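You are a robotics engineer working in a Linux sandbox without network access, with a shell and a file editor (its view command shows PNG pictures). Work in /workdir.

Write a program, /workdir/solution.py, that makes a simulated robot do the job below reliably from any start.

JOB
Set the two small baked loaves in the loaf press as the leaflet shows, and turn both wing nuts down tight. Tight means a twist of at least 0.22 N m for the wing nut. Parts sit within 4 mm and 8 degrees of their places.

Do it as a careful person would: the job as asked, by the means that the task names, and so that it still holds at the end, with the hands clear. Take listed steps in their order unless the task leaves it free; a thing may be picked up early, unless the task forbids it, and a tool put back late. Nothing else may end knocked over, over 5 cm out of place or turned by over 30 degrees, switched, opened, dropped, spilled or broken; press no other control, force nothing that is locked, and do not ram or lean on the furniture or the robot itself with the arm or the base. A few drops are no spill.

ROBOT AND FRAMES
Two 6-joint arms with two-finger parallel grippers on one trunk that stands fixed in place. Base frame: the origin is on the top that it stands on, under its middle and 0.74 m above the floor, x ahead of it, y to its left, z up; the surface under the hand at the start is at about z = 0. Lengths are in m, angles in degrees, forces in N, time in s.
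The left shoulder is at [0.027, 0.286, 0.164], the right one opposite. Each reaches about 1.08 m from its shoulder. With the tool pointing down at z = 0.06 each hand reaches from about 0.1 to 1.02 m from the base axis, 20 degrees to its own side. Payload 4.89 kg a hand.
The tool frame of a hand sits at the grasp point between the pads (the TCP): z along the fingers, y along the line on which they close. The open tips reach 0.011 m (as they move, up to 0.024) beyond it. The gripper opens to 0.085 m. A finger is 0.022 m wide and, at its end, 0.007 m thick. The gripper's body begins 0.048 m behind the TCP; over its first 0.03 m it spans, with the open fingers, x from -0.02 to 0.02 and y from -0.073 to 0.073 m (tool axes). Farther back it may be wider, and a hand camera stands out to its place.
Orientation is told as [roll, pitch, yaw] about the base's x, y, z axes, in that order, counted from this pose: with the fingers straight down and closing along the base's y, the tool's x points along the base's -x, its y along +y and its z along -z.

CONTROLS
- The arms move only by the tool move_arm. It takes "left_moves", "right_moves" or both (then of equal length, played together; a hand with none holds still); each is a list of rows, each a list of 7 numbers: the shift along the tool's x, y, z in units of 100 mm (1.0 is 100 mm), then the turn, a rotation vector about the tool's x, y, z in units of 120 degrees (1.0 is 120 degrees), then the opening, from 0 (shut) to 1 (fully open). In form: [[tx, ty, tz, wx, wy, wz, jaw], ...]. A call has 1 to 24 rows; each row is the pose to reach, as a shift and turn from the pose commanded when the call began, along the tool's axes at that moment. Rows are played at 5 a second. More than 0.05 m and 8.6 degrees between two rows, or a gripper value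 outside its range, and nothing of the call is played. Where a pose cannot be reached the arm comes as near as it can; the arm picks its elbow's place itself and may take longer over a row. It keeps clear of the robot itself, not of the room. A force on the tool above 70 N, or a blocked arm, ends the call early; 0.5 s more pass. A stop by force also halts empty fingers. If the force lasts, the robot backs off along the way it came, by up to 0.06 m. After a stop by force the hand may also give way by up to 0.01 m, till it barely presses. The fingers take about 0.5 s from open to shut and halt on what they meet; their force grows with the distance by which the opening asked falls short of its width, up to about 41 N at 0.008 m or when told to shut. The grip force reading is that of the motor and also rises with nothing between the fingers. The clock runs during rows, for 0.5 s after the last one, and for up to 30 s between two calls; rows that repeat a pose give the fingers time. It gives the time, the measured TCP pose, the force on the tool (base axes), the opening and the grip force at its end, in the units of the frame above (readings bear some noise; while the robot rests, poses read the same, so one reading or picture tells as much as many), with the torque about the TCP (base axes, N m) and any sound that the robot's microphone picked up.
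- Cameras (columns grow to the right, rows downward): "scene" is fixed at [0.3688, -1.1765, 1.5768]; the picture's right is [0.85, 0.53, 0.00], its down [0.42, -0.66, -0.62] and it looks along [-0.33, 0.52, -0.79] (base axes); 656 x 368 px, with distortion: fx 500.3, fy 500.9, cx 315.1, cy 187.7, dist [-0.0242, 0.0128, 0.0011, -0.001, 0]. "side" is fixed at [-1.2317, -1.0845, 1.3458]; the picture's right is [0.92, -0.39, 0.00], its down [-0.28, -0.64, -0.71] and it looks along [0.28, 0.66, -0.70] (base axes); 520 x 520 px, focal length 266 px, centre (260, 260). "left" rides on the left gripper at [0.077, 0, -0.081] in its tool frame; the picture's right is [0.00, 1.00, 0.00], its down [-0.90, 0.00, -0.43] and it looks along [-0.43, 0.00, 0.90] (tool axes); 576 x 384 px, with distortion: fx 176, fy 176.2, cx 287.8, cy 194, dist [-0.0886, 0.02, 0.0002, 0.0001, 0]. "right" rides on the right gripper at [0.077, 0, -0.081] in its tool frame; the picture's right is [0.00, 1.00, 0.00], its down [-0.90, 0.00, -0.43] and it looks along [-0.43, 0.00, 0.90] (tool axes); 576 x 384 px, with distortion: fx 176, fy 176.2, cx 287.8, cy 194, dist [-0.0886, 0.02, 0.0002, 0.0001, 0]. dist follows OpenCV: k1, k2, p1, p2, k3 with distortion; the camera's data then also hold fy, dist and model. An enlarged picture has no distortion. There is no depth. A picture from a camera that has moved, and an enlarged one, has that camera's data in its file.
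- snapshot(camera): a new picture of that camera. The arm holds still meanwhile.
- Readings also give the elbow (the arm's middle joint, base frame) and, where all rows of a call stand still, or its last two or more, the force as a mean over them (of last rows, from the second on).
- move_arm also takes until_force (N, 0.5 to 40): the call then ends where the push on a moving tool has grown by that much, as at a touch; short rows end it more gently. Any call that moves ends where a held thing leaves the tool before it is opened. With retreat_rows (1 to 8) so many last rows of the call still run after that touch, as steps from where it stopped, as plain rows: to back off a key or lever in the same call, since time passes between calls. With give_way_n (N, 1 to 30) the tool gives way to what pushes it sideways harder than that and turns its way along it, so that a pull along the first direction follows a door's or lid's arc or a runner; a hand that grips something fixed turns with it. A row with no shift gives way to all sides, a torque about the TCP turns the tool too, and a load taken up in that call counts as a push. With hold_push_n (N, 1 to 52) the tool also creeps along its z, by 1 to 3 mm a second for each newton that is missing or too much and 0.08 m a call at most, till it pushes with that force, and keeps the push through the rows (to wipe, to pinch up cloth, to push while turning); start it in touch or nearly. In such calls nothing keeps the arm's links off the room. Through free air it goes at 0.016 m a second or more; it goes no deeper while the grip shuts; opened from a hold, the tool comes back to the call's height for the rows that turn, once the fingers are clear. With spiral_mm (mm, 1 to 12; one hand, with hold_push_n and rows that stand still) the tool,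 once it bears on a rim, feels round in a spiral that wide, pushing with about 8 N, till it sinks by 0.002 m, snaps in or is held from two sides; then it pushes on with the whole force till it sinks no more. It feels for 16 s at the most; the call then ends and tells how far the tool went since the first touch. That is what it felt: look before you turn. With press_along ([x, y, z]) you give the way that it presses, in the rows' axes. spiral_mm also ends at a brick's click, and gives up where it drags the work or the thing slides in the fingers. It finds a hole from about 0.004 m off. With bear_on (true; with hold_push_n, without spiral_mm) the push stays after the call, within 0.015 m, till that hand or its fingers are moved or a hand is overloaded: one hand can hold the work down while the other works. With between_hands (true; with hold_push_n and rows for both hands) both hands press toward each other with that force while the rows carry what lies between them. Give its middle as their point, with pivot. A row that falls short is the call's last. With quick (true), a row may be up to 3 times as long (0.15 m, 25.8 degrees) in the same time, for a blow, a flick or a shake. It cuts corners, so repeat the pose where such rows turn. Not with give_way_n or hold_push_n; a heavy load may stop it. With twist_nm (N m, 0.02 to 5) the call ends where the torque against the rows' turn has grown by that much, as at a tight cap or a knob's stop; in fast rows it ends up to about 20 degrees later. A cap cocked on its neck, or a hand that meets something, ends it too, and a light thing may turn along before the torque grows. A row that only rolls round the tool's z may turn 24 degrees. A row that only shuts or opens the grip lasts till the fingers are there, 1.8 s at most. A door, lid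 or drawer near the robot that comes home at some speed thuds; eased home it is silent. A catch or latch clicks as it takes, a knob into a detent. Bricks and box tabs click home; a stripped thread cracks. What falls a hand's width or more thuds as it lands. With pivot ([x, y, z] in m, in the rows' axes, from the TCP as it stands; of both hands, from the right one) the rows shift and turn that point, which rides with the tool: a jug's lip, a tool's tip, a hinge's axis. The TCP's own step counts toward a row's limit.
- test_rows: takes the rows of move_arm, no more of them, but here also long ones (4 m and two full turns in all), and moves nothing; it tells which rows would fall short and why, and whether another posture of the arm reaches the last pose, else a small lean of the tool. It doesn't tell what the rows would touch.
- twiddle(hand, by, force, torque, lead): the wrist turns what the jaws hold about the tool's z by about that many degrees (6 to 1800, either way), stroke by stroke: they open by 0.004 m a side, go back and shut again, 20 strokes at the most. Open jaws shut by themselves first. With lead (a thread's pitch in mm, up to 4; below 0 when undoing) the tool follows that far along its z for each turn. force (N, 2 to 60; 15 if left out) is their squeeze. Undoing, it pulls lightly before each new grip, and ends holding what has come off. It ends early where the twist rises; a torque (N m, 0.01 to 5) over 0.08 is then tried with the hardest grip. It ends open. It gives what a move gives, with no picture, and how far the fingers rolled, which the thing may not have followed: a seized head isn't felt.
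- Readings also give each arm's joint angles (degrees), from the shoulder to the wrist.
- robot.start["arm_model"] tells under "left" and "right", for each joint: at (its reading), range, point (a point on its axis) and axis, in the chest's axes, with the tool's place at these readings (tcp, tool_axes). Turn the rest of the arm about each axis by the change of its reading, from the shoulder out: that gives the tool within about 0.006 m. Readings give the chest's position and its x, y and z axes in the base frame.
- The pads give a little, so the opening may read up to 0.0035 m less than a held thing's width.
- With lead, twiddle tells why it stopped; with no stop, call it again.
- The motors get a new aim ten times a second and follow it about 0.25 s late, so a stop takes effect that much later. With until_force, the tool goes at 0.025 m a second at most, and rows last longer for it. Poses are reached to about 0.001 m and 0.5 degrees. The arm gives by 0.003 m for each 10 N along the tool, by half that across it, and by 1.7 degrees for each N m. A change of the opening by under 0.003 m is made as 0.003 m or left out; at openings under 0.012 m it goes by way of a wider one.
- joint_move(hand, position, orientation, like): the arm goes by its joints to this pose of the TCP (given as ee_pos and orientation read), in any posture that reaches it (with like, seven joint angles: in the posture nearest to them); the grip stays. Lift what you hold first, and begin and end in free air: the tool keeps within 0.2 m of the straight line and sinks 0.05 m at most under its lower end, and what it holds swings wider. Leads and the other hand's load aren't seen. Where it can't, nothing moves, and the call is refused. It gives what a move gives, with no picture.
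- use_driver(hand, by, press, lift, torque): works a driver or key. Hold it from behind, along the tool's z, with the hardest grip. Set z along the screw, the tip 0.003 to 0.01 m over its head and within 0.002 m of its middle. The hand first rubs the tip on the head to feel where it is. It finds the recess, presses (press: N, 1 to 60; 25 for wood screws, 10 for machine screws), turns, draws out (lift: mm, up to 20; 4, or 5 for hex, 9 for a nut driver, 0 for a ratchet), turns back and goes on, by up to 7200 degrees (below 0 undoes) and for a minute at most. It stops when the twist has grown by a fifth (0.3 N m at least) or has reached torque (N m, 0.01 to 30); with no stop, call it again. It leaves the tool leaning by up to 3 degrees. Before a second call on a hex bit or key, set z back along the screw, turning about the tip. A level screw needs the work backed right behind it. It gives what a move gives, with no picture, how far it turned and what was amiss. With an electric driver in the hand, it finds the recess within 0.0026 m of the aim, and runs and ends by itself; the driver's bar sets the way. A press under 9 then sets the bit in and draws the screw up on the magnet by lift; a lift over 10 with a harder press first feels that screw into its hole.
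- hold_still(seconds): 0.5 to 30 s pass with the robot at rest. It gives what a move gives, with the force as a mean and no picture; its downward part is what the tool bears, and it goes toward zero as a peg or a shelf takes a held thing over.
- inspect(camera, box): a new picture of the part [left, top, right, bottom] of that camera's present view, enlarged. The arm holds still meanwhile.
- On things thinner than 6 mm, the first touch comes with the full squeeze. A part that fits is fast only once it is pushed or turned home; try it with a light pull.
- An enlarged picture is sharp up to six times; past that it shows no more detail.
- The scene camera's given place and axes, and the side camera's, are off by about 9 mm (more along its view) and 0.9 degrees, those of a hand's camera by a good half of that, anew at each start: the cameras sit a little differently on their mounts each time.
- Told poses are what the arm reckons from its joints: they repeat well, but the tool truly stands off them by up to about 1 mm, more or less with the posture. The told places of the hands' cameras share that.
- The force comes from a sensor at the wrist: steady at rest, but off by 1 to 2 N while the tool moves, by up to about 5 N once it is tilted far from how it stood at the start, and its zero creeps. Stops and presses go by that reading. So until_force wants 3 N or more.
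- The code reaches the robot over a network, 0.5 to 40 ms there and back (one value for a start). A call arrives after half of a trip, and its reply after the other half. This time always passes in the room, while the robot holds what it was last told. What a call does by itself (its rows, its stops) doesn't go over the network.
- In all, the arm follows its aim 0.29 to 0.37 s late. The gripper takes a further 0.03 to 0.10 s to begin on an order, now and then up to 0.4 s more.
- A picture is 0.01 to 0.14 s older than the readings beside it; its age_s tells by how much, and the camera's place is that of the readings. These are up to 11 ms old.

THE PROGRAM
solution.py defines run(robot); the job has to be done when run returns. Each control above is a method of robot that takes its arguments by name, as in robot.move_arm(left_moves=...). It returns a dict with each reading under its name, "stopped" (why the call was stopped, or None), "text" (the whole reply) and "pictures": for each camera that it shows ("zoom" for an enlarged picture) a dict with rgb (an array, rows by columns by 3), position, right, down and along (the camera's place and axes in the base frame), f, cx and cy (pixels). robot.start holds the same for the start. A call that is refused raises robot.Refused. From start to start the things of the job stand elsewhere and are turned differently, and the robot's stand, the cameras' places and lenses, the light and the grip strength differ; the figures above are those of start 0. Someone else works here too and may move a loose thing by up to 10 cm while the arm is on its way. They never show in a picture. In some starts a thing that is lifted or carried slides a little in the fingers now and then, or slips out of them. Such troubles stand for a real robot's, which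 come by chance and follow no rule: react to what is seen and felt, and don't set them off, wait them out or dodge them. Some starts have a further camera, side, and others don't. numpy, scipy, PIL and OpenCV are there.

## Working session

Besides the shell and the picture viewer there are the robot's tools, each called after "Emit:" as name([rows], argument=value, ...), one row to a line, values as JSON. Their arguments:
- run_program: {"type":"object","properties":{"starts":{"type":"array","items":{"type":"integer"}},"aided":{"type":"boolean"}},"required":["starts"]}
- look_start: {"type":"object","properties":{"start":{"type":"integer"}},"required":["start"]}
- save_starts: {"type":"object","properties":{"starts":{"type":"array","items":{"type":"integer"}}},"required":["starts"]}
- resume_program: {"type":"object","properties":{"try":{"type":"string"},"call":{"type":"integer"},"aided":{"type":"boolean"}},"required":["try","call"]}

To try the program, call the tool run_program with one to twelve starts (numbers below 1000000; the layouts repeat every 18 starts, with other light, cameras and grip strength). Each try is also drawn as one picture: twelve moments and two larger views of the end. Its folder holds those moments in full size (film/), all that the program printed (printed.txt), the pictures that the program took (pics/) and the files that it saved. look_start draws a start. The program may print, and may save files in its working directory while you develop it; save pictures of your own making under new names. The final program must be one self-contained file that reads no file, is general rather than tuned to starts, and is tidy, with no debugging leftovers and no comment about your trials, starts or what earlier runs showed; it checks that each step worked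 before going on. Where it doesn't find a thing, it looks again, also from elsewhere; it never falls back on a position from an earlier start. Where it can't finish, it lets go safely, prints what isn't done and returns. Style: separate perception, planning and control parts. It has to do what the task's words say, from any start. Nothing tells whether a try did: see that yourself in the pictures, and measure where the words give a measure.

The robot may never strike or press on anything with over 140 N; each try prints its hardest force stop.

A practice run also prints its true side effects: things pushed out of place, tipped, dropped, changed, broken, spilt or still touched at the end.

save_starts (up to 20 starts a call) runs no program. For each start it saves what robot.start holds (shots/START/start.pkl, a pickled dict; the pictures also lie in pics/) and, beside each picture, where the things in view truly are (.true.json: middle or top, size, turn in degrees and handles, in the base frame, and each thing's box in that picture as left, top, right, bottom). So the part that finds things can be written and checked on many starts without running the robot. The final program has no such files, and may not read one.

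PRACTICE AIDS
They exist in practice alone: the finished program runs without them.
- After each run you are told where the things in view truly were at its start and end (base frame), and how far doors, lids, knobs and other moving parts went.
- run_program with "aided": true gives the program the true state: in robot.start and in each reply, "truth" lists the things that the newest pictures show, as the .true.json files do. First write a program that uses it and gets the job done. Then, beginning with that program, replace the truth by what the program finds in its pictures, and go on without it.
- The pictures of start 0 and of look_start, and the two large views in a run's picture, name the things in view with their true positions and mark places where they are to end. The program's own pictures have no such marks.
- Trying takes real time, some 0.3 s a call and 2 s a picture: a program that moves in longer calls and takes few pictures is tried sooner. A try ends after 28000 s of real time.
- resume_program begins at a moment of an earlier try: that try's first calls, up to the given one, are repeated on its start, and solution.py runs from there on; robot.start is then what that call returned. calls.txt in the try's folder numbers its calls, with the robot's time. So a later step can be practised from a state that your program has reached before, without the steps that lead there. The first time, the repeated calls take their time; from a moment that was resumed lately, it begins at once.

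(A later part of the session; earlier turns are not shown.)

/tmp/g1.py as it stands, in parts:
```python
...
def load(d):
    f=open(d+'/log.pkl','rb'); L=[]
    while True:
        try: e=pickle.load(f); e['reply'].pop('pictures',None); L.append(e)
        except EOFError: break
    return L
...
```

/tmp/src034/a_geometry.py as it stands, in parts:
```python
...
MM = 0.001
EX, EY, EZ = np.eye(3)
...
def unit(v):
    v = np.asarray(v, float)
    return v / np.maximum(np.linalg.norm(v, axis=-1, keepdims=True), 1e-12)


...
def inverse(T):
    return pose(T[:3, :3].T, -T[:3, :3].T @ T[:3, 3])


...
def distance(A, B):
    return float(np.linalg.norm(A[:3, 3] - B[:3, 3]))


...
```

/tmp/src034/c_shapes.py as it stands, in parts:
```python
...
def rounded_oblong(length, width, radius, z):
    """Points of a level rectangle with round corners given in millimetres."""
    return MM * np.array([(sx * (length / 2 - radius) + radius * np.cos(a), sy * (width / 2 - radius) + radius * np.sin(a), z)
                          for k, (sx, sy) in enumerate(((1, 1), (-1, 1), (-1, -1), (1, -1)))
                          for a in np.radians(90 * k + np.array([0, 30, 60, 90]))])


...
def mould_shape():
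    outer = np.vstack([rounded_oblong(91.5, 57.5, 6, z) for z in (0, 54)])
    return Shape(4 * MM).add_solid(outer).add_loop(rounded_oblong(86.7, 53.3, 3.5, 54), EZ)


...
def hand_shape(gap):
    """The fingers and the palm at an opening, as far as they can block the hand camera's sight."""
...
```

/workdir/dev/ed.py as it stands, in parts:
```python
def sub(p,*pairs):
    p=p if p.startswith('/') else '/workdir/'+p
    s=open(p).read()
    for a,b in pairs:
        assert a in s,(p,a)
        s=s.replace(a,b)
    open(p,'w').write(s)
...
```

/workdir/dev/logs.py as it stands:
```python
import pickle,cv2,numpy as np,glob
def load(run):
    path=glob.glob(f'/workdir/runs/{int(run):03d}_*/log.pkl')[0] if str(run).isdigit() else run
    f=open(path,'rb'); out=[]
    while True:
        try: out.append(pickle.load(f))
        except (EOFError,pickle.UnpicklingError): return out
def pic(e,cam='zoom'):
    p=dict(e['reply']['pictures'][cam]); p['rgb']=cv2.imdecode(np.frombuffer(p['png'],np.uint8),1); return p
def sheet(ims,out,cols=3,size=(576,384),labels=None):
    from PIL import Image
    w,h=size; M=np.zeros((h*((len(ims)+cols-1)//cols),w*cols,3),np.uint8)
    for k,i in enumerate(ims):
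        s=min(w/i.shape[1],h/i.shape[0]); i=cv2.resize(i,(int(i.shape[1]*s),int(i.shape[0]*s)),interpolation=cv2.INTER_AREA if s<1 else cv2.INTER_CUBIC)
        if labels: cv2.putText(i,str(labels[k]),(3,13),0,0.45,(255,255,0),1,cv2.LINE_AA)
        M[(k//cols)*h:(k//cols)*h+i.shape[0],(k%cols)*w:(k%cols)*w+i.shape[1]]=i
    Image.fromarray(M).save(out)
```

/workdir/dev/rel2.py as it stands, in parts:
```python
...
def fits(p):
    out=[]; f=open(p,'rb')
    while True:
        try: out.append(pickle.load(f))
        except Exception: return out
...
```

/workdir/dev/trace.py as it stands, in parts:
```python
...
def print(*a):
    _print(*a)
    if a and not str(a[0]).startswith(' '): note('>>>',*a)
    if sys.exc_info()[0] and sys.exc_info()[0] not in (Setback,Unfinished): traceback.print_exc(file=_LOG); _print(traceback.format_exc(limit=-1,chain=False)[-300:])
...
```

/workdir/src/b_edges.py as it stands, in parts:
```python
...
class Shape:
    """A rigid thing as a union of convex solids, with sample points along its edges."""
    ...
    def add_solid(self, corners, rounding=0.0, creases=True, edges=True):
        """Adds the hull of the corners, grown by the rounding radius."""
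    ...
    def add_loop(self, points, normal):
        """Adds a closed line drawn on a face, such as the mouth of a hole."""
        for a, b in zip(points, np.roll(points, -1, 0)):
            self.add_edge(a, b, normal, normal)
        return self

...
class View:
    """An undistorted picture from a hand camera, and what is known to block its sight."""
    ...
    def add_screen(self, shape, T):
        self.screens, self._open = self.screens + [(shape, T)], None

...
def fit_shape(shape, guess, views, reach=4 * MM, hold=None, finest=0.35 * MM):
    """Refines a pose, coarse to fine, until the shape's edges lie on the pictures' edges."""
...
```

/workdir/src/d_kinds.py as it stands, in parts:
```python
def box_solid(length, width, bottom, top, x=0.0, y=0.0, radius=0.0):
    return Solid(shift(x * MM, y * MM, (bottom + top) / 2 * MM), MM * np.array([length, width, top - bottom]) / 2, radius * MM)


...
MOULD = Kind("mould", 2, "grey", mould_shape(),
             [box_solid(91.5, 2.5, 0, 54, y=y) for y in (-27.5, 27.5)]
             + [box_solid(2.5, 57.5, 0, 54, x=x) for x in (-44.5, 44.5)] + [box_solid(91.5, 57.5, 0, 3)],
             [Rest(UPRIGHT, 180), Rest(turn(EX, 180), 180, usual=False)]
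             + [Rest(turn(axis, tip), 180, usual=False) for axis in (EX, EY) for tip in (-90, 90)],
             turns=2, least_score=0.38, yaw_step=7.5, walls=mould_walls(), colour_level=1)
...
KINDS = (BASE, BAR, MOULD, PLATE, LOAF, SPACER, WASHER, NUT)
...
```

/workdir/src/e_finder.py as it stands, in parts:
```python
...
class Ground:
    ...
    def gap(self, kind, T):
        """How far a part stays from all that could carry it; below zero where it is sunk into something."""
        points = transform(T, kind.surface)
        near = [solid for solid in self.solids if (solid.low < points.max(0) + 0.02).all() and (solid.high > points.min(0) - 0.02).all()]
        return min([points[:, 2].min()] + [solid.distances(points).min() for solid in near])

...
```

```bash
cd /workdir && cat > /tmp/mf.py <<'EOF'
exec(open('/workdir/dev/dv.py').read())
import pickle
def stream(p):
    f=open(p,'rb')
    while True:
        try: yield pickle.load(f)
        except Exception: return
KN={k.name:k for k in KINDS}
cases=[]
for d in sorted(glob.glob('/workdir/runs/03[34]_*')):
    F=list(stream(d+'/fits.pkl')); want=[]
    for i,f in enumerate(F):
        if f['kind']=='mould' and f['who']=='finds_seated': want.append(('seated',f,None))
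        if f['who']=='finds_seated' and f['kind'] in('plate','loaf'):
            for j in range(i-1,max(0,i-20),-1):
                if F[j]['who']=='measure_host': 
                    h=[g for g in F[j-7:j] if g['who']=='_measure_hold' and g['reach']<3e-3 and g['n']==F[j]['n']]
                    want.append((f['kind'],F[j],h[0] if h else None)); break
    ns={f['n'] for _,f,_ in want}; E={}; gap=None
    for e in stream(d+'/log.pkl'):
        if 'left_finger_gap' in e['reply']: gap=e['reply']
        if e['n'] in ns: E[e['n']]=(e,gap[e['kw']['camera']+'_finger_gap'])
    for tag,f,h in want:
        e,g=E[f['n']]
        cases.append((tag,f,h,e['reply']['pictures']['zoom']['png'],g,e['reply']['truth']))
pickle.dump(cases,open('/tmp/mf.pkl','wb')); print(len(cases))
EOF
python3 /tmp/mf.py; cat > /tmp/mg.py <<'EOF'
exec(open('/workdir/dev/dv.py').read())
import pickle
np.set_printoptions(precision=2)
KN={k.name:k for k in KINDS}
cases=pickle.load(open('/tmp/mf.pkl','rb'))
V=[]
for tag,f,h,png,g,tr in cases:
    v=View(cv2.imdecode(np.frombuffer(png,np.uint8),1),f['f'],f['centre'],f['tool'],inverse(f['tool'])@f['cam']); v.add_screen(hand_shape(round(g,3)),v.tool)
    v.blockers=[(KN[k].walls or KN[k].shape,T) for k,T,me in f['things'] if not me and distance(T,f['guess'])<KN[k].radius+MOULD.radius+.1]
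    V.append(v)
def err(T,mid,name,tr,v):
    m=T[:3,3]+T[:3,2]*mid; c=np.array(min([t for t in tr if name in t['name']],key=lambda t:np.linalg.norm(m-t['centre']))['centre'])
    a=m-v.eye; a[2]=0; a=unit(a); e=(m-c)*1e3; return np.r_[e@a,e@np.cross(EZ,a),e[2]]
def test(H=54,oL=91.5,oW=57.5,iL=86.7,iW=53.3,zi=None,hold=None,inner=True):
    outer=np.vstack([rounded_oblong(oL,oW,6,z) for z in (0,H)]); sh=Shape(4*MM).add_solid(outer)
    if inner: sh.add_loop(rounded_oblong(iL,iW,3.5,zi or H),EZ)
    R={}
    for (tag,f,h,png,g,tr),v in zip(cases,V):
        fit=fit_shape(sh,f['guess'],[v],f['reach'],f['hold'] if hold is None else hold)
        try: e=err(fit.pose,.027,'mould',tr,v)
        except ValueError: continue
        if h: e=e-err(h['pose'],.0145,'plate',tr,v)
        R.setdefault(tag,[]).append(np.r_[fit.score,e])
    print(dict(H=H,oL=oL,oW=oW,iL=iL,iW=iW,zi=zi,inner=inner),*[f'{k} {np.mean(r,0)} {np.std(r,0)[1:3]}' for k,r in R.items()],sep='\n    ',flush=True)
if __name__=='__main__':
    test(); test(H=53.5); test(H=53); test(iW=52.5); test(iW=51.5); test(oW=56.8);test(oW=58.2); test(inner=False)
EOF
python3 /tmp/mg.py
```

```text
139
{'H': 54, 'oL': 91.5, 'oW': 57.5, 'iL': 86.7, 'iW': 53.3, 'zi': None, 'inner': True}
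    seated [ 0.71 -0.79 -0.29  0.77] [0.53 0.63]
    loaf [0.62 0.3  0.55 0.57] [0.69 0.81]
    plate [ 0.61 -0.58  0.11  0.21] [0.52 0.53]
{'H': 53.5, 'oL': 91.5, 'oW': 57.5, 'iL': 86.7, 'iW': 53.3, 'zi': None, 'inner': True}
    seated [ 0.71 -0.69 -0.28  1.11] [0.53 0.65]
    loaf [0.62 0.28 0.53 0.57] [0.68 0.84]
    plate [ 0.6  -0.46  0.1   0.22] [0.54 0.54]
{'H': 53, 'oL': 91.5, 'oW': 57.5, 'iL': 86.7, 'iW': 53.3, 'zi': None, 'inner': True}
    seated [ 0.7  -0.6  -0.27  1.45] [0.53 0.66]
    loaf [0.62 0.26 0.52 0.57] [0.69 0.84]
    plate [ 0.6  -0.37 -0.04  0.21] [0.57 0.64]
{'H': 54, 'oL': 91.5, 'oW': 57.5, 'iL': 86.7, 'iW': 52.5, 'zi': None, 'inner': True}
    seated [ 0.7  -0.89 -0.29  1.02] [0.52 0.62]
    loaf [0.59 0.12 0.47 0.57] [0.82 0.82]
    plate [ 0.61 -0.58  0.13  0.21] [0.51 0.52]
{'H': 54, 'oL': 91.5, 'oW': 57.5, 'iL': 86.7, 'iW': 51.5, 'zi': None, 'inner': True}
    seated [ 0.64 -0.93 -0.21  1.03] [0.54 0.59]
    loaf [0.61 0.5  0.31 0.57] [0.84 0.89]
    plate [ 0.62 -0.64  0.11  0.22] [0.5  0.53]
{'H': 54, 'oL': 91.5, 'oW': 56.8, 'iL': 86.7, 'iW': 53.3, 'zi': None, 'inner': True}
    seated [ 0.68 -1.01 -0.19  0.98] [0.53 0.64]
    loaf [0.69 0.28 0.5  0.56] [0.66 0.78]
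    plate [ 0.59 -0.66 -0.17  0.2 ] [0.64 0.67]
{'H': 54, 'oL': 91.5, 'oW': 58.2, 'iL': 86.7, 'iW': 53.3, 'zi': None, 'inner': True}
    seated [ 0.71 -0.4  -0.31  0.27] [0.52 0.62]
    loaf [0.59 0.36 0.47 0.57] [0.76 0.78]
    plate [ 0.61 -0.35  0.04  0.13] [0.46 0.51]
{'H': 54, 'oL': 91.5, 'oW': 57.5, 'iL': 86.7, 'iW': 53.3, 'zi': None, 'inner': False}
    seated [ 0.69 -0.5  -0.09  0.12] [0.55 0.63]
    loaf [0.77 1.62 0.23 0.57] [0.75 0.99]
    plate [ 0.6  -0.67  0.12  0.2 ] [0.76 0.57]
```

```bash
cd /workdir && cat > /tmp/mh.py <<'EOF'
exec(open('/tmp/mg.py').read().replace("__name__=='__main__'","0"))
test(oW=58,oL=92); test(oW=58.4,oL=92.4); test(oW=58,oL=92,iW=54,iL=87.5); test(oW=58.4,oL=92.4,iW=54,iL=88); test(oW=58.4,oL=92.4,H=53.6);test(oW=58,oL=92,H=53.6); test(oW=58.4,oL=91.5,H=53.6); test(oW=58.8,oL=92.4,H=53.6)
EOF
python3 /tmp/mh.py
```

```text
{'H': 54, 'oL': 92, 'oW': 58, 'iL': 86.7, 'iW': 53.3, 'zi': None, 'inner': True}
    seated [ 0.71 -0.38 -0.31  0.28] [0.53 0.62]
    loaf [0.59 0.3  0.39 0.57] [0.72 0.81]
    plate [ 0.63 -0.26  0.1   0.14] [0.49 0.48]
{'H': 54, 'oL': 92.4, 'oW': 58.4, 'iL': 86.7, 'iW': 53.3, 'zi': None, 'inner': True}
    seated [ 0.7  -0.02 -0.31 -0.11] [0.51 0.62]
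    loaf [0.59 0.4  0.3  0.57] [0.77 0.8 ]
    plate [ 0.62 -0.02 -0.02  0.11] [0.5  0.52]
{'H': 54, 'oL': 92, 'oW': 58, 'iL': 87.5, 'iW': 54, 'zi': None, 'inner': True}
    seated [ 0.71 -0.32 -0.3  -0.02] [0.52 0.62]
    loaf [0.63 0.61 0.51 0.57] [0.68 0.84]
    plate [ 0.61 -0.17  0.1   0.17] [0.48 0.52]
{'H': 54, 'oL': 92.4, 'oW': 58.4, 'iL': 88, 'iW': 54, 'zi': None, 'inner': True}
    seated [ 0.72  0.01 -0.31 -0.53] [0.5  0.62]
    loaf [0.59 0.62 0.47 0.56] [0.72 0.79]
    plate [ 0.59  0.19 -0.03  0.14] [0.49 0.56]
{'H': 53.6, 'oL': 92.4, 'oW': 58.4, 'iL': 86.7, 'iW': 53.3, 'zi': None, 'inner': True}
    seated [ 0.7   0.02 -0.32  0.18] [0.53 0.62]
    loaf [0.59 0.36 0.3  0.57] [0.76 0.78]
    plate [0.63 0.02 0.05 0.11] [0.49 0.49]
{'H': 53.6, 'oL': 92, 'oW': 58, 'iL': 86.7, 'iW': 53.3, 'zi': None, 'inner': True}
    seated [ 0.71 -0.32 -0.3   0.57] [0.53 0.62]
    loaf [0.59 0.27 0.4  0.57] [0.7  0.82]
    plate [ 0.63 -0.21  0.13  0.16] [0.49 0.48]
{'H': 53.6, 'oL': 91.5, 'oW': 58.4, 'iL': 86.7, 'iW': 53.3, 'zi': None, 'inner': True}
    seated [ 0.71 -0.22 -0.31  0.41] [0.52 0.63]
    loaf [0.58 0.39 0.46 0.57] [0.76 0.84]
    plate [ 0.62 -0.24  0.04  0.13] [0.46 0.5 ]
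{'H': 53.6, 'oL': 92.4, 'oW': 58.8, 'iL': 86.7, 'iW': 53.3, 'zi': None, 'inner': True}
    seated [ 0.68  0.25 -0.32 -0.11] [0.51 0.62]
    loaf [0.6  0.48 0.33 0.57] [0.75 0.87]
    plate [ 0.6   0.15 -0.11  0.12] [0.5  0.53]
```

```bash
cd /workdir && python3 - <<'EOF'
exec(open('dev/ed.py').read())
sub('src/c_shapes.py',("rounded_oblong(91.5, 57.5, 6, z)","rounded_oblong(92, 58, 6, z)"))
sub('src/d_kinds.py',("[box_solid(91.5, 2.5, 0, 54, y=y) for y in (-27.5, 27.5)]","[box_solid(92, 3, 0, 54, y=y) for y in (-27.5, 27.5)]"),
 ("[box_solid(2.5, 57.5, 0, 54, x=x) for x in (-44.5, 44.5)] + [box_solid(91.5, 57.5, 0, 3)]","[box_solid(3, 58, 0, 54, x=x) for x in (-44.5, 44.5)] + [box_solid(92, 58, 0, 3)]"))
EOF
grep -n "57\.5\|91\.5" src/*.py; grep -h "held gap" runs/034_*/notes.txt | awk '{print $5}' | sort -n | uniq -c | awk '{printf "%s:%s ",$2,$1}'; echo; grep -n -B22 -A22 "not yet tight" runs/034_start144/notes.txt | cut -c1-190
```

```text
src/l_grips.py:68:    "mould": (grips(57.5, 43, 10, [0, 15, 30]) + grips(57.5, 43, 10, [0, 15, 30], along=20, cost=0.6)
src/l_grips.py:69:              + grips(57.5, 36, 8, [45, 55], along=27, cost=3.0)                      # standing on its end
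src/l_grips.py:70:              + grips(57.5, 18, 8, [125, 135], along=27, cost=3.0)                    # upside down
14.8:2 15.3:1 15.9:8 16.0:16 21.9:1 22.0:3 22.1:1 22.4:3 22.7:3 22.8:1 23.1:2 23.2:2 23.5:1 23.6:2 23.7:3 29.5:1 29.6:6 29.7:3 29.9:1 30.1:1 31.1:1 31.2:2 31.3:1 31.5:2 31.6:1 31.8:2 31.9:4 32.0:6 32.1:3 41.2:1 41.4:3 41.6:10 41.7:4 41.9:2 42.0:10 42.1:4 42.2:4 42.4:3 42.6:1 57.9:2 58.0:12 58.1:7 58.3:1 65.9:2 66.0:2 72.0:2 73.2:1 73.5:2 73.6:4 73.7:3 73.9:4 74.0:6 74.1:2 
414- 1395 #1037   turn -200 -202   tw 0.27 F [-0.8 -1.4  0.1] h 1.1 gap 22.4
415- 1396 #1038   turn -202 -204   tw 0.22 F [-0.5 -1.2  0.3] h 1.1 gap 19.7
416- 1397 #1039   turn -204 -206   tw 0.37 F [-0.9 -1.8  0. ] h 1.1 gap 20.0
417- 1398 #1040   turn -206 -208   tw 0.39 F [-0.7 -2.   0.1] h 1.1 gap 20.5
418- 1399 #1041   turn -208 -210   tw 0.48 F [-0.5 -2.   0.4] h 1.1 gap 20.5
419- 1400 #1042   turn -210 -212   tw 0.45 F [-0.7 -1.6 -0.1] h 1.1 gap 20.5
420- 1402 #1044   turn -212 -214   tw 0.09 F [-1.  -1.3  0.1] h 1.1 gap 21.9
421- 1404 #1045   turn -214 -216   tw 0.02 F [-1.3 -1.3 -0.1] h 1.1 gap 21.3
422- 1405 #1046   turn -216 -218   tw 0.01 F [-0.8 -1.4  0. ] h 1.1 gap 21.3
423- 1406 #1047   turn -218 -220   tw 0.02 F [-1.3 -1.  -0.3] h 1.1 gap 21.3
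424- 1407 #1048   turn -220 -222   tw 0.01 F [-1. -1.  0.] h 1.1 gap 21.3
425- 1408 #1049   turn -222 -224   tw 0.12 F [-1.1 -1.8 -0.2] h 1.1 gap 21.9
426- 1410 #1050   turn -224 -226   tw 0.0 F [-1.3 -0.9  0. ] h 1.1 gap 22.4
427- 1411 #1051   turn -226 -228   tw 0.0 F [-1.5 -1.6  0.1] h 1.1 gap 22.4
428- 1412 #1052   turn -228 -230   tw 0.0 F [-1.1 -1.5 -0.2] h 1.1 gap 22.4
429- 1414 #1053   turn -230 -232   tw 0.0 F [-1.4 -1.5  0.1] h 1.1 gap 23.5
430- 1415 #1054   turn -232 -234   tw 0.11 F [-1.  -1.  -0.3] h 1.1 gap 21.6
431- 1417 #1055   turn -234 -236   tw 0.02 F [-0.9 -1.4  0.6] h 1.1 gap 22.4
432- 1418 #1056   turn -236 -238   tw 0.27 F [-0.7 -1.8  0. ] h 1.1 gap 22.4
433- 1420 #1057   turn -238 -220   tw 0.0 F [-0.9 -0.7 -0.2] h 1.1 gap 20.8
434- 1422 #1060   fit measure_host base 0.64 seen0.35 d [ 0.2  0.2  0.1  0.1  0.1 -0.1] err[0.8 1.1 1.2] yaw0.1 tilt0.1/0
435- 1422 #1060   nut height 0.2 yaw -18 err[0.  0.9 0.2] yaw-0.1 tilt0.4/0
436: 1422 #1060 >>> Setback: a wing nut is not yet tight.
437- 1428 #1071   fit measure_base base 0.73 seen0.27 d [-0.2 -0.  -0.  -0.   0.   0.1] err[0.7 1.1 1.2] yaw0.1 tilt0.1/0
438- 1428 #1072   fit measure_host base 0.74 seen0.26 d [ 0.   0.1 -0.   0.   0.  -0. ] err[0.7 1.1 1.2] yaw0.1 tilt0.1/0
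439- 1428 #1072   nut height -0.1 yaw -18 err[-0.1  1.  -0.2] yaw-0.1 tilt0.3/0
440- 1432 #1074   feel False left [ 0.2  0.7 -0.4] dF [ 0.1 -0.1  0.3]
441- 1434 #1076   turn 162 138   tw 0.03 F [-0.9 -1.4 -0.3] h -0.1 gap 20.8
442- 1436 #1077   turn 138 136   tw 0.04 F [-1.2 -1.7  0.4] h -0.1 gap 20.8
443- 1436 #1078   turn 136 134   tw 0.03 F [-1.  -1.   0.7] h -0.1 gap 20.8
444- 1438 #1079   turn 134 132   tw 0.03 F [-1.2 -1.2  0. ] h -0.1 gap 20.8
445- 1439 #1080   turn 132 130   tw 0.02 F [-1.2 -1.1 -0.2] h -0.1 gap 20.8
446- 1440 #1081   turn 130 128   tw 0.01 F [-1.3 -1.2 -0.1] h -0.1 gap 20.8
447- 1441 #1082   turn 128 126   tw 0.01 F [-1.5 -0.9 -0.1] h -0.1 gap 20.8
448- 1442 #1083   turn 126 124   tw 0.14 F [-1.1 -1.9 -0.1] h -0.1 gap 21.6
449- 1443 #1084   turn 124 122   tw 0.02 F [-1.3 -1.6 -0.3] h -0.1 gap 24.8
450- 1445 #1085   turn 122 120   tw 0.59 F [-0.2 -1.3 -0.1] h -0.1 gap 22.4
451- 1447 #1087   turn 120 138   tw 0.02 F [-0.9 -0.9 -0.3] h -0.1 gap 21.3
452- 1449 #1090   fit measure_host base 0.64 seen0.36 d [-0.  -0.2  0.1 -0.   0.  -0.1] err[0.7 0.9 1.2] yaw0.0 tilt0.1/0
453- 1449 #1090   nut height 0.1 yaw -20 err[0.7 0.7 0.1] yaw-0.1 tilt0.4/0
454- 1449 #1090 >>> The loaves are in the press, and both wing nuts are tight.
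455- 1460 #1099 END real 2251
```

```bash
cd /workdir && python3 - <<'EOF'
import sys; sys.path.insert(0,'dev')
from logs import *
L=load('/workdir/runs/034_start144/log.pkl')
for e in L[1018:1058]+L[1073:1088]:
    r=e['reply']
    if 't' in r:
        h='left' if 'left_moves' in e['kw'] else 'right'
        rows=e['kw'].get(h+'_moves')
        print(e['n'],e['name'],h,round(r['t'],1),rows and round(rows[-1][6]*85,2),'gap',r[h+'_finger_gap'],'N',r[h+'_grip_force'],'tq',r[h+'_ft_torque'],r[h+'_orientation'],r['stopped'])
print(L[1043]['reply']['text'][:600])
EOF
```

```text
1020 move_arm right 1376.8 21.0 gap 0.0208 N 0.1 tq [0.15, -0.2, 0.02] [-0.3, 0.1, 118.4] None
1021 move_arm right 1378.6 21.0 gap 0.0208 N 0.2 tq [0.17, -0.21, 0.03] [-0.3, 0.1, 118.4] None
1022 hold_still right 1379.6 None gap 0.0208 N 0.2 tq [0.13, -0.2, 0.02] [-0.3, 0.1, 118.4] None
1023 move_arm right 1381.3 21.0 gap 0.0208 N 0.0 tq [0.23, -0.19, 0.03] [-0.3, 0.1, 94.2] None
1024 move_arm right 1382.3 21.0 gap 0.0208 N 0.1 tq [0.18, -0.17, 0.01] [-0.3, 0.1, 92.1] None
1025 move_arm right 1383.3 21.0 gap 0.0208 N 0.2 tq [0.15, -0.15, 0.01] [-0.3, 0.1, 90.5] None
1026 move_arm right 1384.3 21.0 gap 0.0208 N 0.1 tq [0.16, -0.15, 0.03] [-0.3, 0.1, 88.5] None
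1027 move_arm right 1385.3 21.0 gap 0.0208 N 0.1 tq [0.22, -0.19, 0.0] [-0.3, 0.1, 86.2] None
1028 move_arm right 1386.4 21.0 gap 0.0208 N 0.2 tq [0.17, -0.15, 0.03] [-0.3, 0.1, 84.1] None
1029 move_arm right 1387.4 21.0 gap 0.0213 N 0.7 tq [0.17, -0.13, 0.04] [-0.3, 0.1, 82.1] None
1030 move_arm right 1388.4 21.0 gap 0.0216 N 2.7 tq [0.07, -0.23, 0.13] [-0.3, 0.1, 80.4] None
1031 move_arm right 1389.4 21.0 gap 0.0219 N 2.9 tq [0.12, -0.21, 0.14] [-0.3, 0.1, 78.5] None
1032 move_arm right 1390.5 21.0 gap 0.0219 N 2.7 tq [0.2, -0.14, 0.16] [-0.4, 0.1, 76.4] None
1033 move_arm right 1391.5 21.0 gap 0.0219 N 3.4 tq [0.17, -0.16, 0.18] [-0.4, 0.1, 74.5] None
1034 move_arm right 1392.5 21.0 gap 0.0224 N 3.7 tq [0.26, -0.14, 0.19] [-0.4, 0.1, 72.6] None
1035 move_arm right 1393.5 21.0 gap 0.0224 N 3.5 tq [0.25, -0.13, 0.21] [-0.4, 0.1, 70.8] None
1036 move_arm right 1394.6 21.0 gap 0.0224 N 4.1 tq [0.18, -0.18, 0.27] [-0.4, 0.1, 68.6] None
1037 move_arm right 1396.2 21.0 gap 0.0197 N 8.3 tq [0.16, -0.16, 0.22] [-0.4, 0.1, 66.8] None
1038 move_arm right 1397.2 21.0 gap 0.02 N 8.2 tq [0.3, -0.17, 0.37] [-0.4, 0.2, 64.8] None
1039 move_arm right 1398.2 21.0 gap 0.0205 N 10.0 tq [0.31, -0.15, 0.39] [-0.4, 0.1, 63.0] None
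1040 move_arm right 1399.4 21.0 gap 0.0205 N 10.3 tq [0.26, -0.09, 0.48] [-0.4, 0.1, 61.1] None
1041 move_arm right 1400.4 21.0 gap 0.0205 N 9.8 tq [0.16, -0.18, 0.45] [-0.4, 0.1, 59.0] None
1042 move_arm right 1401.7 21.0 gap 0.0219 N 2.4 tq [0.16, -0.17, 0.1] [-0.3, -0.1, 56.4] stopped in row 2 (right hand): the held thing left the tool; the commanded pose is now the measured one
1043 move_arm right 1402.5 21.0 gap 0.0219 N 2.1 tq [0.17, -0.19, 0.09] [-0.3, -0.1, 56.4] None
1044 move_arm right 1404.1 21.0 gap 0.0213 N 0.1 tq [0.17, -0.19, 0.02] [-0.3, -0.1, 54.3] None
1045 move_arm right 1405.2 21.0 gap 0.0213 N 0.1 tq [0.2, -0.13, 0.01] [-0.3, -0.1, 52.1] None
1046 move_arm right 1406.2 21.0 gap 0.0213 N 0.1 tq [0.14, -0.21, 0.02] [-0.3, -0.1, 50.5] None
1047 move_arm right 1407.2 21.0 gap 0.0213 N 0.0 tq [0.14, -0.2, 0.01] [-0.3, -0.1, 48.4] None
1048 move_arm right 1408.2 21.0 gap 0.0219 N 2.4 tq [0.26, -0.19, 0.12] [-0.3, -0.1, 46.6] None
1049 move_arm right 1410.1 21.0 gap 0.0224 N 0.1 tq [0.15, -0.2, 0.0] [-0.3, -0.1, 44.7] None
1050 move_arm right 1411.1 21.0 gap 0.0224 N 0.1 tq [0.21, -0.24, 0.0] [-0.3, -0.1, 42.5] None
1051 move_arm right 1412.1 21.0 gap 0.0224 N 0.0 tq [0.22, -0.15, 0.0] [-0.3, -0.1, 40.4] None
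1052 move_arm right 1413.8 21.0 gap 0.0235 N 0.0 tq [0.2, -0.22, 0.0] [-0.3, -0.1, 38.4] None
1053 move_arm right 1415.4 21.0 gap 0.0216 N 3.1 tq [0.09, -0.21, 0.11] [0.0, -0.5, 36.6] None
1054 move_arm right 1417.0 21.0 gap 0.0224 N 2.7 tq [0.12, -0.17, 0.02] [0.0, -0.5, 34.6] None
1055 move_arm right 1418.1 21.0 gap 0.0224 N 5.0 tq [0.29, -0.13, 0.27] [0.0, -0.5, 32.8] None
1056 move_arm right 1419.5 21.0 gap 0.0208 N 0.2 tq [0.08, -0.14, 0.0] [-0.4, 0.0, 50.1] None
1057 move_arm right 1420.7 21.0 gap 0.0208 N 0.1 tq [0.24, -0.15, 0.01] [-0.3, -0.1, 50.0] None
1073 move_arm right 1431.8 21.0 gap 0.0208 N 0.2 tq [0.18, -0.17, 0.02] [0.0, 0.0, 71.8] None
1074 hold_still right 1432.8 None gap 0.0208 N 0.2 tq [0.16, -0.16, 0.03] [0.0, 0.0, 71.8] None
1075 move_arm right 1434.5 21.0 gap 0.0208 N 0.1 tq [0.2, -0.13, 0.03] [0.0, 0.0, 47.9] None
1076 move_arm right 1435.5 21.0 gap 0.0208 N 0.0 tq [0.24, -0.19, 0.04] [0.0, 0.0, 45.8] None
1077 move_arm right 1436.5 21.0 gap 0.0208 N 0.0 tq [0.14, -0.17, 0.03] [0.0, 0.0, 43.8] None
1078 move_arm right 1437.5 21.0 gap 0.0208 N 0.1 tq [0.16, -0.19, 0.03] [0.0, 0.0, 41.8] None
1079 move_arm right 1438.6 21.0 gap 0.0208 N 0.2 tq [0.15, -0.19, 0.02] [0.0, 0.0, 40.2] None
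1080 move_arm right 1439.6 21.0 gap 0.0208 N 0.1 tq [0.15, -0.21, 0.01] [0.0, 0.0, 38.1] None
1081 move_arm right 1440.6 21.0 gap 0.0208 N 0.8 tq [0.13, -0.19, 0.01] [0.0, 0.0, 36.1] None
1082 move_arm right 1441.6 21.0 gap 0.0216 N 2.7 tq [0.23, -0.17, 0.14] [0.0, 0.0, 34.3] None
1083 move_arm right 1443.3 21.0 gap 0.0248 N 0.1 tq [0.23, -0.19, 0.02] [0.0, 0.0, 33.0] None
1084 move_arm right 1444.9 21.0 gap 0.0224 N 17.1 tq [0.1, -0.17, 0.59] [0.0, 0.0, 30.8] None
1085 move_arm right 1446.1 21.0 gap 0.0213 N 0.0 tq [0.21, -0.17, 0.02] [0.0, 0.0, 47.0] stopped in row 4 (right hand): the held thing left the tool; the commanded pose is now the measured one
1086 move_arm right 1447.0 21.0 gap 0.0213 N 0.0 tq [0.14, -0.14, 0.02] [0.0, 0.0, 48.0] None
1087 move_arm right 1448.2 21.0 gap 0.0213 N 0.0 tq [0.18, -0.21, 0.0] [0.0, -0.1, 48.0] None
t: 1402.5
left_ee_pos: [0.299, 0.2604, 0.5598]
left_orientation: [0.2, -0.1, -90.2]
left_contact_force: [0.6, -0.2, -1.2]
left_ft_torque: [0.03, 0.08, -0.01]
left_finger_gap: 0.0208
left_grip_force: 0.2
left_joint angles: [5.9, -21.4, 0.0, 73.3, 52.1, 89.9, -84.3]
left_elbow: [-0.095, 0.4289, 0.5601]
right_ee_pos: [0.2495, -0.1068, 0.1659]
right_orientation: [-0.3, -0.1, 56.4]
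right_contact_force: [-1.0, -1.3, 0.1]
right_ft_torque: [0.17, -0.19, 0.09]
right_finger_gap: 0.0219
right_grip_force: 2.1
right_joint angles: [37.5, -15.7, 0.0, 130.7, 115.2, 90.2, -18.9]
right_elbow: [-0.036, -0.485, 0
```

```bash
cd /workdir && python3 - <<'EOF'
import sys; sys.path.insert(0,'dev')
from logs import *
L=load('/workdir/runs/034_start144/log.pkl')
for e in L[1005:1095]:
    r=e['reply']
    if r.get('pictures') and e['n'] in (1017,1018,1019,1060,1059,1071,1089,1090):
        print(e['n'],[(t['name'],t['centre'],t['yaw']) for t in r['truth'] if 'nut' in t['name'] or 'base' in t['name']])
print([t for t in L[1089]['reply']['truth'] if 'nut' in t['name']])
EOF
sed -n 385,413p runs/034_start144/notes.txt | cut -c1-160; for f in runs/03[34]_*; do awk '/ turn /{ if ($0 !~ /twist_nm|hold_push/) {for(i=1;i<=NF;i++) if($i=="tw") t=$(i+1); if (t>0.02 && $5-$4<0 && $4-$5<30) s=s" "t; if ($5>$4 && $5-$4<30) s=s" |"} } END{print FILENAME": "s}' $f/notes.txt | cut -c10-260; done
```

```text
1017 [('press base', [0.25, 0.017, 0.08], -90.0), ('wing nut', [0.249, 0.142, 0.141], -168.0), ('wing nut', [0.25, -0.108, 0.141], 119.0)]
1018 [('press base', [0.25, 0.017, 0.08], -90.0), ('wing nut', [0.249, 0.142, 0.141], -168.0), ('wing nut', [0.25, -0.108, 0.141], 119.0)]
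1019 [('press base', [0.25, 0.017, 0.08], -90.0), ('wing nut', [0.249, 0.142, 0.141], -168.0), ('wing nut', [0.25, -0.108, 0.141], 119.0)]
1059 [('press base', [0.249, 0.017, 0.08], -90.0), ('wing nut', [0.249, 0.142, 0.141], -168.0), ('wing nut', [0.25, -0.108, 0.141], 72.0)]
1071 [('press base', [0.249, 0.017, 0.08], -90.0), ('wing nut', [0.249, 0.142, 0.141], -168.0), ('wing nut', [0.25, -0.108, 0.141], 72.0)]
1089 [('press base', [0.249, 0.017, 0.08], -90.0), ('wing nut', [0.25, 0.142, 0.141], -168.0), ('wing nut', [0.249, -0.108, 0.141], 70.0)]
[{'name': 'wing nut', 'centre': [0.25, 0.142, 0.141], 'size': [0.042, 0.017, 0.021], 'yaw': -168.0, 'tilt': 0, 'foot_top_z': [0.13, 0.152]}, {'name': 'wing nut', 'centre': [0.249, -0.108, 0.141], 'size': [0.042, 0.017, 0.021], 'yaw': 70.0, 'tilt': 0, 'foot_top_z': [0.13, 0.152]}]
 1352 #995   turn 80 78   tw -0.01 F [ 0.7 -0.1 -0.6] h 0.4 gap 21.6
 1352 #996   turn 78 76   tw 0.01 F [1.1 0.5 0. ] h 0.4 gap 21.6
 1354 #997   turn 76 74   tw 0.06 F [-2.5  1.6 -0.7] h 0.4 gap 21.9
 1355 #998   turn 74 72   tw 0.0 F [ 0.6 -0.5 -0.1] h 0.4 gap 22.7
 1356 #999   turn 72 70   tw 0.0 F [ 0.7  0.1 -0.1] h 0.4 gap 22.7
 1357 #1000   turn 70 68   tw 0.01 F [ 0.6 -0.4 -0.5] h 0.4 gap 22.7
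 1359 #1001   turn 68 66   tw 0.02 F [ 0.9  0.  -0.7] h 0.4 gap 21.3
 1360 #1002   turn 66 64   tw 0.15 F [ 0.7  0.  -0.9] h 0.4 gap 22.4
 1362 #1003   turn 64 62   tw 0.56 F [0.6 0.  0. ] h 0.4 gap 22.4
 1364 #1005   turn 62 80   tw -0.01 F [ 0.7 -0.3 -0.4] h 0.4 gap 20.8
 1366 #1008   fit measure_host base 0.66 seen0.26 d [ 0.2 -0.1  0.   0.  -0.1  0.1] err[-0.7 -0.2  1.2] yaw-0.2 tilt0.1/0
 1366 #1008   nut height 0.6 yaw -78 err[ 0.2 -0.1  0.8] yaw-0.0 tilt0.3/0
 1375 #1019   fit measure_base base 0.60 seen0.29 d [ 0.4  1.2 -0.   0.  -0.1  0.3] err[-0.4  1.   1.2] yaw0.2 tilt0.2/0
 1375 #1020   fit measure_host base 0.61 seen0.30 d [-0.  -0.  -0.1 -0.  -0.   0. ] err[-0.5  1.   1.1] yaw0.2 tilt0.2/0
 1375 #1020   nut height 1.1 yaw -152 err[-0.1  0.5  1.2] yaw-0.7 tilt0.5/0
 1379 #1022   feel False left [-0.  -0.  -0.2] dF [-0.2 -0.2  0.4]
 1381 #1024   turn -152 -176   tw 0.03 F [-1.2 -1.6  0.3] h 1.1 gap 20.8
 1382 #1025   turn -176 -178   tw 0.01 F [-1.  -1.3 -0.1] h 1.1 gap 20.8
 1383 #1026   turn -178 -180   tw 0.01 F [-0.9 -1.2  0. ] h 1.1 gap 20.8
 1384 #1027   turn -180 -182   tw 0.03 F [-1.  -1.1 -0.1] h 1.1 gap 20.8
 1385 #1028   turn -182 -184   tw 0.0 F [-1.1 -1.7  0.2] h 1.1 gap 20.8
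 1386 #1029   turn -184 -186   tw 0.03 F [-1.  -1.2  0.2] h 1.1 gap 20.8
 1387 #1030   turn -186 -188   tw 0.04 F [-0.7 -1.1 -0.6] h 1.1 gap 21.3
 1388 #1031   turn -188 -190   tw 0.13 F [-1.3 -0.5 -0.1] h 1.1 gap 21.6
 1389 #1032   turn -190 -192   tw 0.14 F [-1.2 -0.9  0.2] h 1.1 gap 21.9
 1390 #1033   turn -192 -194   tw 0.16 F [-0.9 -1.2 -0.2] h 1.1 gap 21.9
 1392 #1034   turn -194 -196   tw 0.18 F [-0.9 -1.1 -0.3] h 1.1 gap 21.9
 1392 #1035   turn -196 -198   tw 0.19 F [-0.8 -1.6 -0.3] h 1.1 gap 22.4
 1394 #1036   turn -198 -200   tw 0.21 F [-0.8 -1.5 -0.3] h 1.1 gap 22.4
start126/notes.txt:  0.03 0.13 0.14 0.14 0.16 0.19 0.19 0.23 0.28 0.22 0.31 0.39 0.07 0.17 0.5 | 0.04 0.09 0.12 0.12 0.12 0.17 0.18 0.21 0.23 0.26 0.26 0.32 0.34 0.08 0.18 0.3 0.58 |
start127/notes.txt:  0.03 0.03 0.03 0.15 0.17 0.21 0.22 0.24 0.27 0.29 0.03 0.03 0.03 0.07 0.23 0.6 | 0.14 0.14 0.17 0.19 0.21 0.23 0.03 0.03 0.16 0.03 0.03 0.11 0.24 0.57 |
start128/notes.txt:  0.03 0.04 0.04 0.03 0.05 0.1 0.14 0.15 0.16 0.18 0.03 0.03 0.11 0.26 0.32 0.34 0.03 0.16 0.03 0.51 0.69 | 0.08 0.14 0.18 0.17 0.09 0.22 0.29 0.31 0.04 0.05 0.07 0.03 0.12 0.57 |
start129/notes.txt:  0.13 0.18 0.19 0.19 0.2 0.27 0.16 0.49 | 0.11 0.14 0.17 0.2 0.19 0.23 0.25 0.29 0.29 0.38 0.42 0.47 0.48 0.08 0.15 0.58 |
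start130/notes.txt:  0.12 0.16 0.18 0.2 0.21 0.13 0.06 0.17 0.33 0.56 | 0.03 0.04 0.03 0.03 0.08 0.12 0.14 0.17 0.16 0.04 0.11 0.18 0.04 0.15 0.42 0.03 0.07 0.22 0.36 0.57 |
start131/notes.txt:  0.03 0.03 0.03 0.04 0.1 0.11 0.15 0.19 0.04 0.05 0.15 0.03 0.04 0.15 0.12 0.43 0.1 0.32 0.5 0.57 | 0.06 0.12 0.15 0.09 0.03 0.14 0.16 0.47 0.7 |
start132/notes.txt:  0.04 0.07 0.07 0.08 0.13 0.46 0.56 | 0.07 0.13 0.15 0.15 0.05 0.18 0.26 0.3 0.06 0.17 0.53 0.14 0.74 |
start133/notes.txt:  0.06 0.07 0.07 0.07 0.08 0.06 0.08 0.17 0.2 0.22 0.24 0.26 0.29 0.31 0.36 0.38 0.42 0.47 0.52 0.54 0.58 | 0.03 0.15 0.17 0.16 0.19 0.22 0.23 0.26 0.32 0.34 0.33 0.42 0.48 0.49 0.53 |
start134/notes.txt:  0.03 0.03 0.05 0.04 0.04 0.05 0.09 0.17 0.18 0.22 0.21 0.22 0.25 0.26 0.31 0.33 0.35 0.36 0.44 0.23 0.39 0.67 | 0.11 0.11 0.14 0.15 0.18 0.2 0.21 0.25 0.25 0.32 0.32 0.35 0.07 0.19 0.34 0.55 |
start135/notes.txt:  0.07 0.13 0.08 0.15 0.25 0.07 0.03 0.5 | 0.03 0.04 0.11 0.15 0.16 0.09 0.23 0.27 0.31 0.36 0.05 0.06 0.15 0.3 0.52 |
start136/notes.txt:  0.03 0.09 0.12 0.16 0.19 0.04 0.07 0.05 0.04 0.08 0.19 0.06 0.15 0.48 0.79 | 0.08 0.08 0.11 0.13 0.14 0.08 0.19 0.06 0.1 0.08 0.51 |
start137/notes.txt:  0.09 0.13 0.13 0.15 0.17 0.19 0.22 0.19 0.36 0.4 0.44 0.47 0.48 0.51 | 0.04 0.05 0.04 0.03 0.06 0.14 0.18 0.22 0.22 0.28 0.3 0.26 0.41 0.47 0.46 0.5 0.53 |
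start138/notes.txt:  0.09 0.14 0.14 0.05 0.06 0.12 0.51 | 0.07 0.08 0.18 0.25 0.28 0.05 0.03 0.05 0.06 0.05 0.67 |
start139/notes.txt:  0.03 0.09 0.1 0.12 0.13 0.15 0.09 0.07 0.03 0.05 0.22 0.58 | 0.04 0.05 0.09 0.14 0.16 0.18 0.18 0.04 0.03 0.12 0.04 0.03 0.05 0.16 0.08 0.11 0.18 0.79 |
start140/notes.txt:  0.06 0.09 0.11 0.13 0.14 0.16 0.16 0.21 0.23 0.25 0.3 0.3 0.31 0.07 0.17 0.34 0.64 | 0.03 0.09 0.11 0.13 0.12 0.13 0.16 0.18 0.23 0.21 0.27 0.28 0.31 0.39 0.38 0.03 0.19 0.27 0.58 |
start141/notes.txt:  0.03 0.04 0.1 0.13 0.14 0.17 0.18 0.19 0.22 0.24 0.28 0.28 0.39 0.45 0.45 0.51 | 0.09 0.15 0.15 0.18 0.2 0.22 0.26 0.27 0.23 0.39 0.39 0.46 0.49 0.52 |
start142/notes.txt: 
start143/notes.txt:  0.03 0.08 0.11 0.12 0.08 0.05 0.03 0.13 0.59 | 0.05 0.06 0.08 0.07 0.15 0.28 0.35 0.42 0.46 0.48 0.49 |
start144/notes.txt:  0.11 0.13 0.17 0.18 0.19 0.21 0.19 0.35 0.34 0.44 0.43 0.47 0.49 0.05 0.06 0.15 0.56 | 0.03 0.03 0.03 0.04 0.13 0.14 0.16 0.18 0.19 0.21 0.27 0.22 0.37 0.39 0.48 0.45 0.09 0.12 0.11 0.27 | 0.03 0.04 0.03 0.03 0.14 0.59 |
start145/notes.txt:  0.08 0.06 0.17 0.06 0.06 0.27 0.55 | 0.03 0.03 0.04 0.04 0.03 0.1 0.07 0.13 0.04 0.07 0.08 0.03 0.09 0.04 0.04 0.15 0.04 0.19 0.07 0.4 0.54 |
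start146/notes.txt:  0.05 0.05 0.04 0.04 0.04 0.04 0.07 0.13 0.17 0.21 0.21 0.04 0.04 0.06 0.04 0.05 0.04 0.18 0.13 0.04 0.03 0.06 0.17 0.61 | 0.03 0.04 0.04 0.04 0.05 0.06 0.13 0.17 0.16 0.2 0.22 0.23 0.05 0.03 0.07 0.05 0.13 0.04 0.03 0.03 0.04 0.13
start147/notes.txt:  0.06 0.1 0.1 0.11 0.14 0.15 0.18 0.2 0.24 0.25 0.27 0.37 0.43 0.44 0.47 0.52 | 0.09 0.09 0.12 0.15 0.17 0.17 0.19 0.21 0.23 0.28 0.29 0.35 0.39 0.43 0.44 0.49 0.54 |
start148/notes.txt:  0.03 0.12 0.13 0.16 0.17 0.2 0.21 0.1 0.26 0.05 0.12 0.51 | 0.08 0.13 0.15 0.17 0.2 0.19 0.26 0.07 0.17 0.06 0.25 0.04 0.6 |
start149/notes.txt:  0.09 0.11 0.12 0.13 0.18 0.18 0.19 0.04 0.09 0.12 0.25 0.62 | 0.03 0.04 0.03 0.03 0.03 0.03 0.13 0.19 0.19 0.21 0.23 0.14 0.28 0.04 0.03 0.04 0.05 0.17 0.55 |
```

```bash
cd /workdir && sed -i 's/grips(57\.5,/grips(58,/g' src/l_grips.py && sed -n 66,73p src/l_grips.py; grep -l crack runs/*/calls.txt runs/*/notes.txt 2>/dev/null | head; grep -n "PICK\|>>>\|SEARCH\|found\|UNLOAD\|REFRESH" runs/034_start139/notes.txt | cut -c1-150; echo; grep -n "PICK\|>>>\|SEARCH\|found\|UNLOAD\|REFRESH" runs/034_start144/notes.txt | cut -c1-150
```

```text
GRIPS = {
    "base": [replace(grip, least_squeeze=28) for grip in grips(66, 20, 1.7, [0])],
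    "mould": (grips(58, 43, 10, [0, 15, 30]) + grips(58, 43, 10, [0, 15, 30], along=20, cost=0.6)
              + grips(58, 36, 8, [45, 55], along=27, cost=3.0)                      # standing on its end
              + grips(58, 18, 8, [125, 135], along=27, cost=3.0)                    # upside down
              + grips(2.5, 38, 0, [45], across=(0,), along=44.5, aside=10, cost=3.0)  # on its side: by an end wall
              + grips(2.5, 38, 0, [45], across=(0,), along=-44.5, aside=10, cost=3.0)),
    "loaf": (grips(73, 33, 8, [0, 30, 36, 42, 50], across=(0,), give=9) + grips(41, 33, 8, [0, 15, 30], cost=4.0, give=7)
2:  113 #85 PICK wing nut left [349.8 216.6  21. ] cost 0.0+0.1+2.9 tilt 0/64 STAGE
13:  145 #109 >>> Setback: a wing nut is not between the fingers.
14:  148 #112 SEARCH wing nut [249.8 344.8  24. ]
19:  188 #154   found [268.4 363.2  23.1] err[ 0.4 -0.8  0.1] yaw0.5 tilt0.0/0
20:  188 #155 PICK base left [182.3  24.3  76.6] cost 0.0+0.2+0.2 tilt 5/0 STAGE
34:  247 #190 PICK mould left [370.2 290.3  38.7] cost 0.0+0.0+0.1 tilt 0/0 
51:  286 #231 PICK mould left [478.2 398.6  36.1] cost 0.0+0.2+0.2 tilt 17/0 
65:  329 #266 PICK loaf right [ 248.6 -210.5   30.9] cost 0.0+0.6+1.0 tilt 30/31 
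83:  364 #302 PICK loaf right [ 380.  -215.3   31.3] cost 0.0+0.6+1.2 tilt 30/30 
101:  400 #338 PICK plate right [ 473.9 -225.    26.7] cost 0.0+0.0+0.2 tilt 0/0 
117:  442 #369 PICK plate right [ 473.7 -109.7   26.5] cost 0.0+0.1+0.2 tilt 0/0 
133:  483 #403 PICK spacer left [232.  222.3  27. ] cost 0.0+0.0+0.1 tilt 0/0 
152:  516 #437 PICK spacer left [171.6 301.7  15.7] cost 0.3+1.3+1.5 tilt 46/45 
171:  554 #472 PICK bar left [397.3  48.2  19.3] cost 0.0+0.1+0.1 tilt 1/0 
187:  588 #503 PICK washer left [469.8 185.6  22. ] cost 0.0+0.1+0.1 tilt 0/0 
203:  624 #534 PICK washer left [470.  130.5  21.7] cost 0.0+0.1+0.3 tilt 0/0 
219:  656 #565 PICK wing nut left [268.4 363.2  23.1] cost 0.0+0.3+0.3 tilt 20/20 
235:  690 #596 PICK wing nut left [470.8  64.   20.3] cost 0.0+0.4+2.8 tilt 0/64 STAGE
246:  744 #620 >>> Setback: a wing nut is not between the fingers.
247:  748 #623 SEARCH wing nut [420.7   4.8  24.5]
249:  782 #666   found [421.3 -15.1  22.7] err[ 0.3 -0.1 -0.3] yaw0.6 tilt0.0/0
250:  792 #670 PICK wing nut left [421.3 -15.1  22.7] cost 0.0+0.2+0.3 tilt 0/0 
401: 1310 #933 >>> The loaves are in the press, and both wing nuts are tight.

2:  110 #84 PICK base left [202.1  11.9  78.4] cost 0.0+0.2+0.2 tilt 10/0 STAGE
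16:  145 #119 PICK mould left [401.4 277.4  38.8] cost 0.0+0.0+0.1 tilt 1/0 
32:  180 #158 PICK mould left [464.  391.3  38.2] cost 0.0+0.1+0.2 tilt 14/0 
46:  227 #194 PICK loaf right [ 272.6 -255.8   30.9] cost 0.0+0.6+1.0 tilt 30/30 
55:  255 #213 >>> Setback: a loaf is not between the fingers.
61:  270 #235 SEARCH loaf [249.6 -37.7 130.1]
65:  278 #251 REFRESH
79:  327 #313   found [ 272.1 -256.1   30.8] err[ 1.1 -0.1 -1.2] yaw-0.0 tilt0.2/0
80:  327 #314 PICK loaf right [ 381.1 -194.7   30.9] cost 0.0+0.6+1.0 tilt 30/30 
98:  369 #350 PICK loaf right [ 272.1 -256.1   30.8] cost 0.0+0.8+1.1 tilt 36/36 
116:  409 #386 PICK plate right [ 461.8 -140.7   26.5] cost 0.0+0.1+0.1 tilt 0/0 
132:  447 #417 PICK plate right [ 442.  -301.3   26.6] cost 0.0+0.1+0.2 tilt 14/0 
138:  470 #433 >>> Setback: a plate is not between the fingers.
139:  473 #436 SEARCH plate [ 417.6 -155.1  124.4]
141:  499 #476   found [ 425.4 -172.9   26.2] err[ 0.4  0.1 -0.8] yaw-0.4 tilt0.1/0
142:  499 #477 PICK plate right [ 425.4 -172.9   26.2] cost 0.0+0.1+0.2 tilt 0/0 
148:  524 #493 >>> Setback: a plate is not between the fingers.
149:  527 #496 SEARCH plate [355.7 -34.5 117.4]
156:  563 #536   found [384.3 -81.4  39.8] err[ 0.3  0.6 -1.2] yaw-0.1 tilt0.2/0
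157:  580 #540 PICK plate left [384.3 -81.4  39.8] cost 0.0+0.3+0.1 tilt 0/0 
173:  612 #571 PICK spacer left [215.2 211.3  27. ] cost 0.0+0.0+0.1 tilt 0/1 
189:  650 #602 PICK spacer left [237.8 354.2  27.1] cost 0.0+0.1+0.3 tilt 15/15 
205:  686 #634 PICK bar left [397.1  44.7  19.1] cost 0.0+0.8+0.1 tilt 1/0 
221:  724 #666 PICK washer left [470.1 184.5  22. ] cost 0.0+0.1+0.1 tilt 0/0 
237:  758 #697 PICK washer left [470.1 129.4  21.8] cost 0.0+0.1+0.3 tilt 0/0 
253:  790 #728 PICK wing nut left [470.1  64.3  22.4] cost 0.0+0.1+0.1 tilt 0/0 
269:  821 #759 PICK wing nut left [439.3  43.3  21.2] cost 0.0+0.1+2.8 tilt 0/64 STAGE
280:  881 #789 PICK wing nut right [430.2 -11.   21.6] cost 0.0+0.2+0.1 tilt 0/0 
436: 1422 #1060 >>> Setback: a wing nut is not yet tight.
454: 1449 #1090 >>> The loaves are in the press, and both wing nuts are tight.
```

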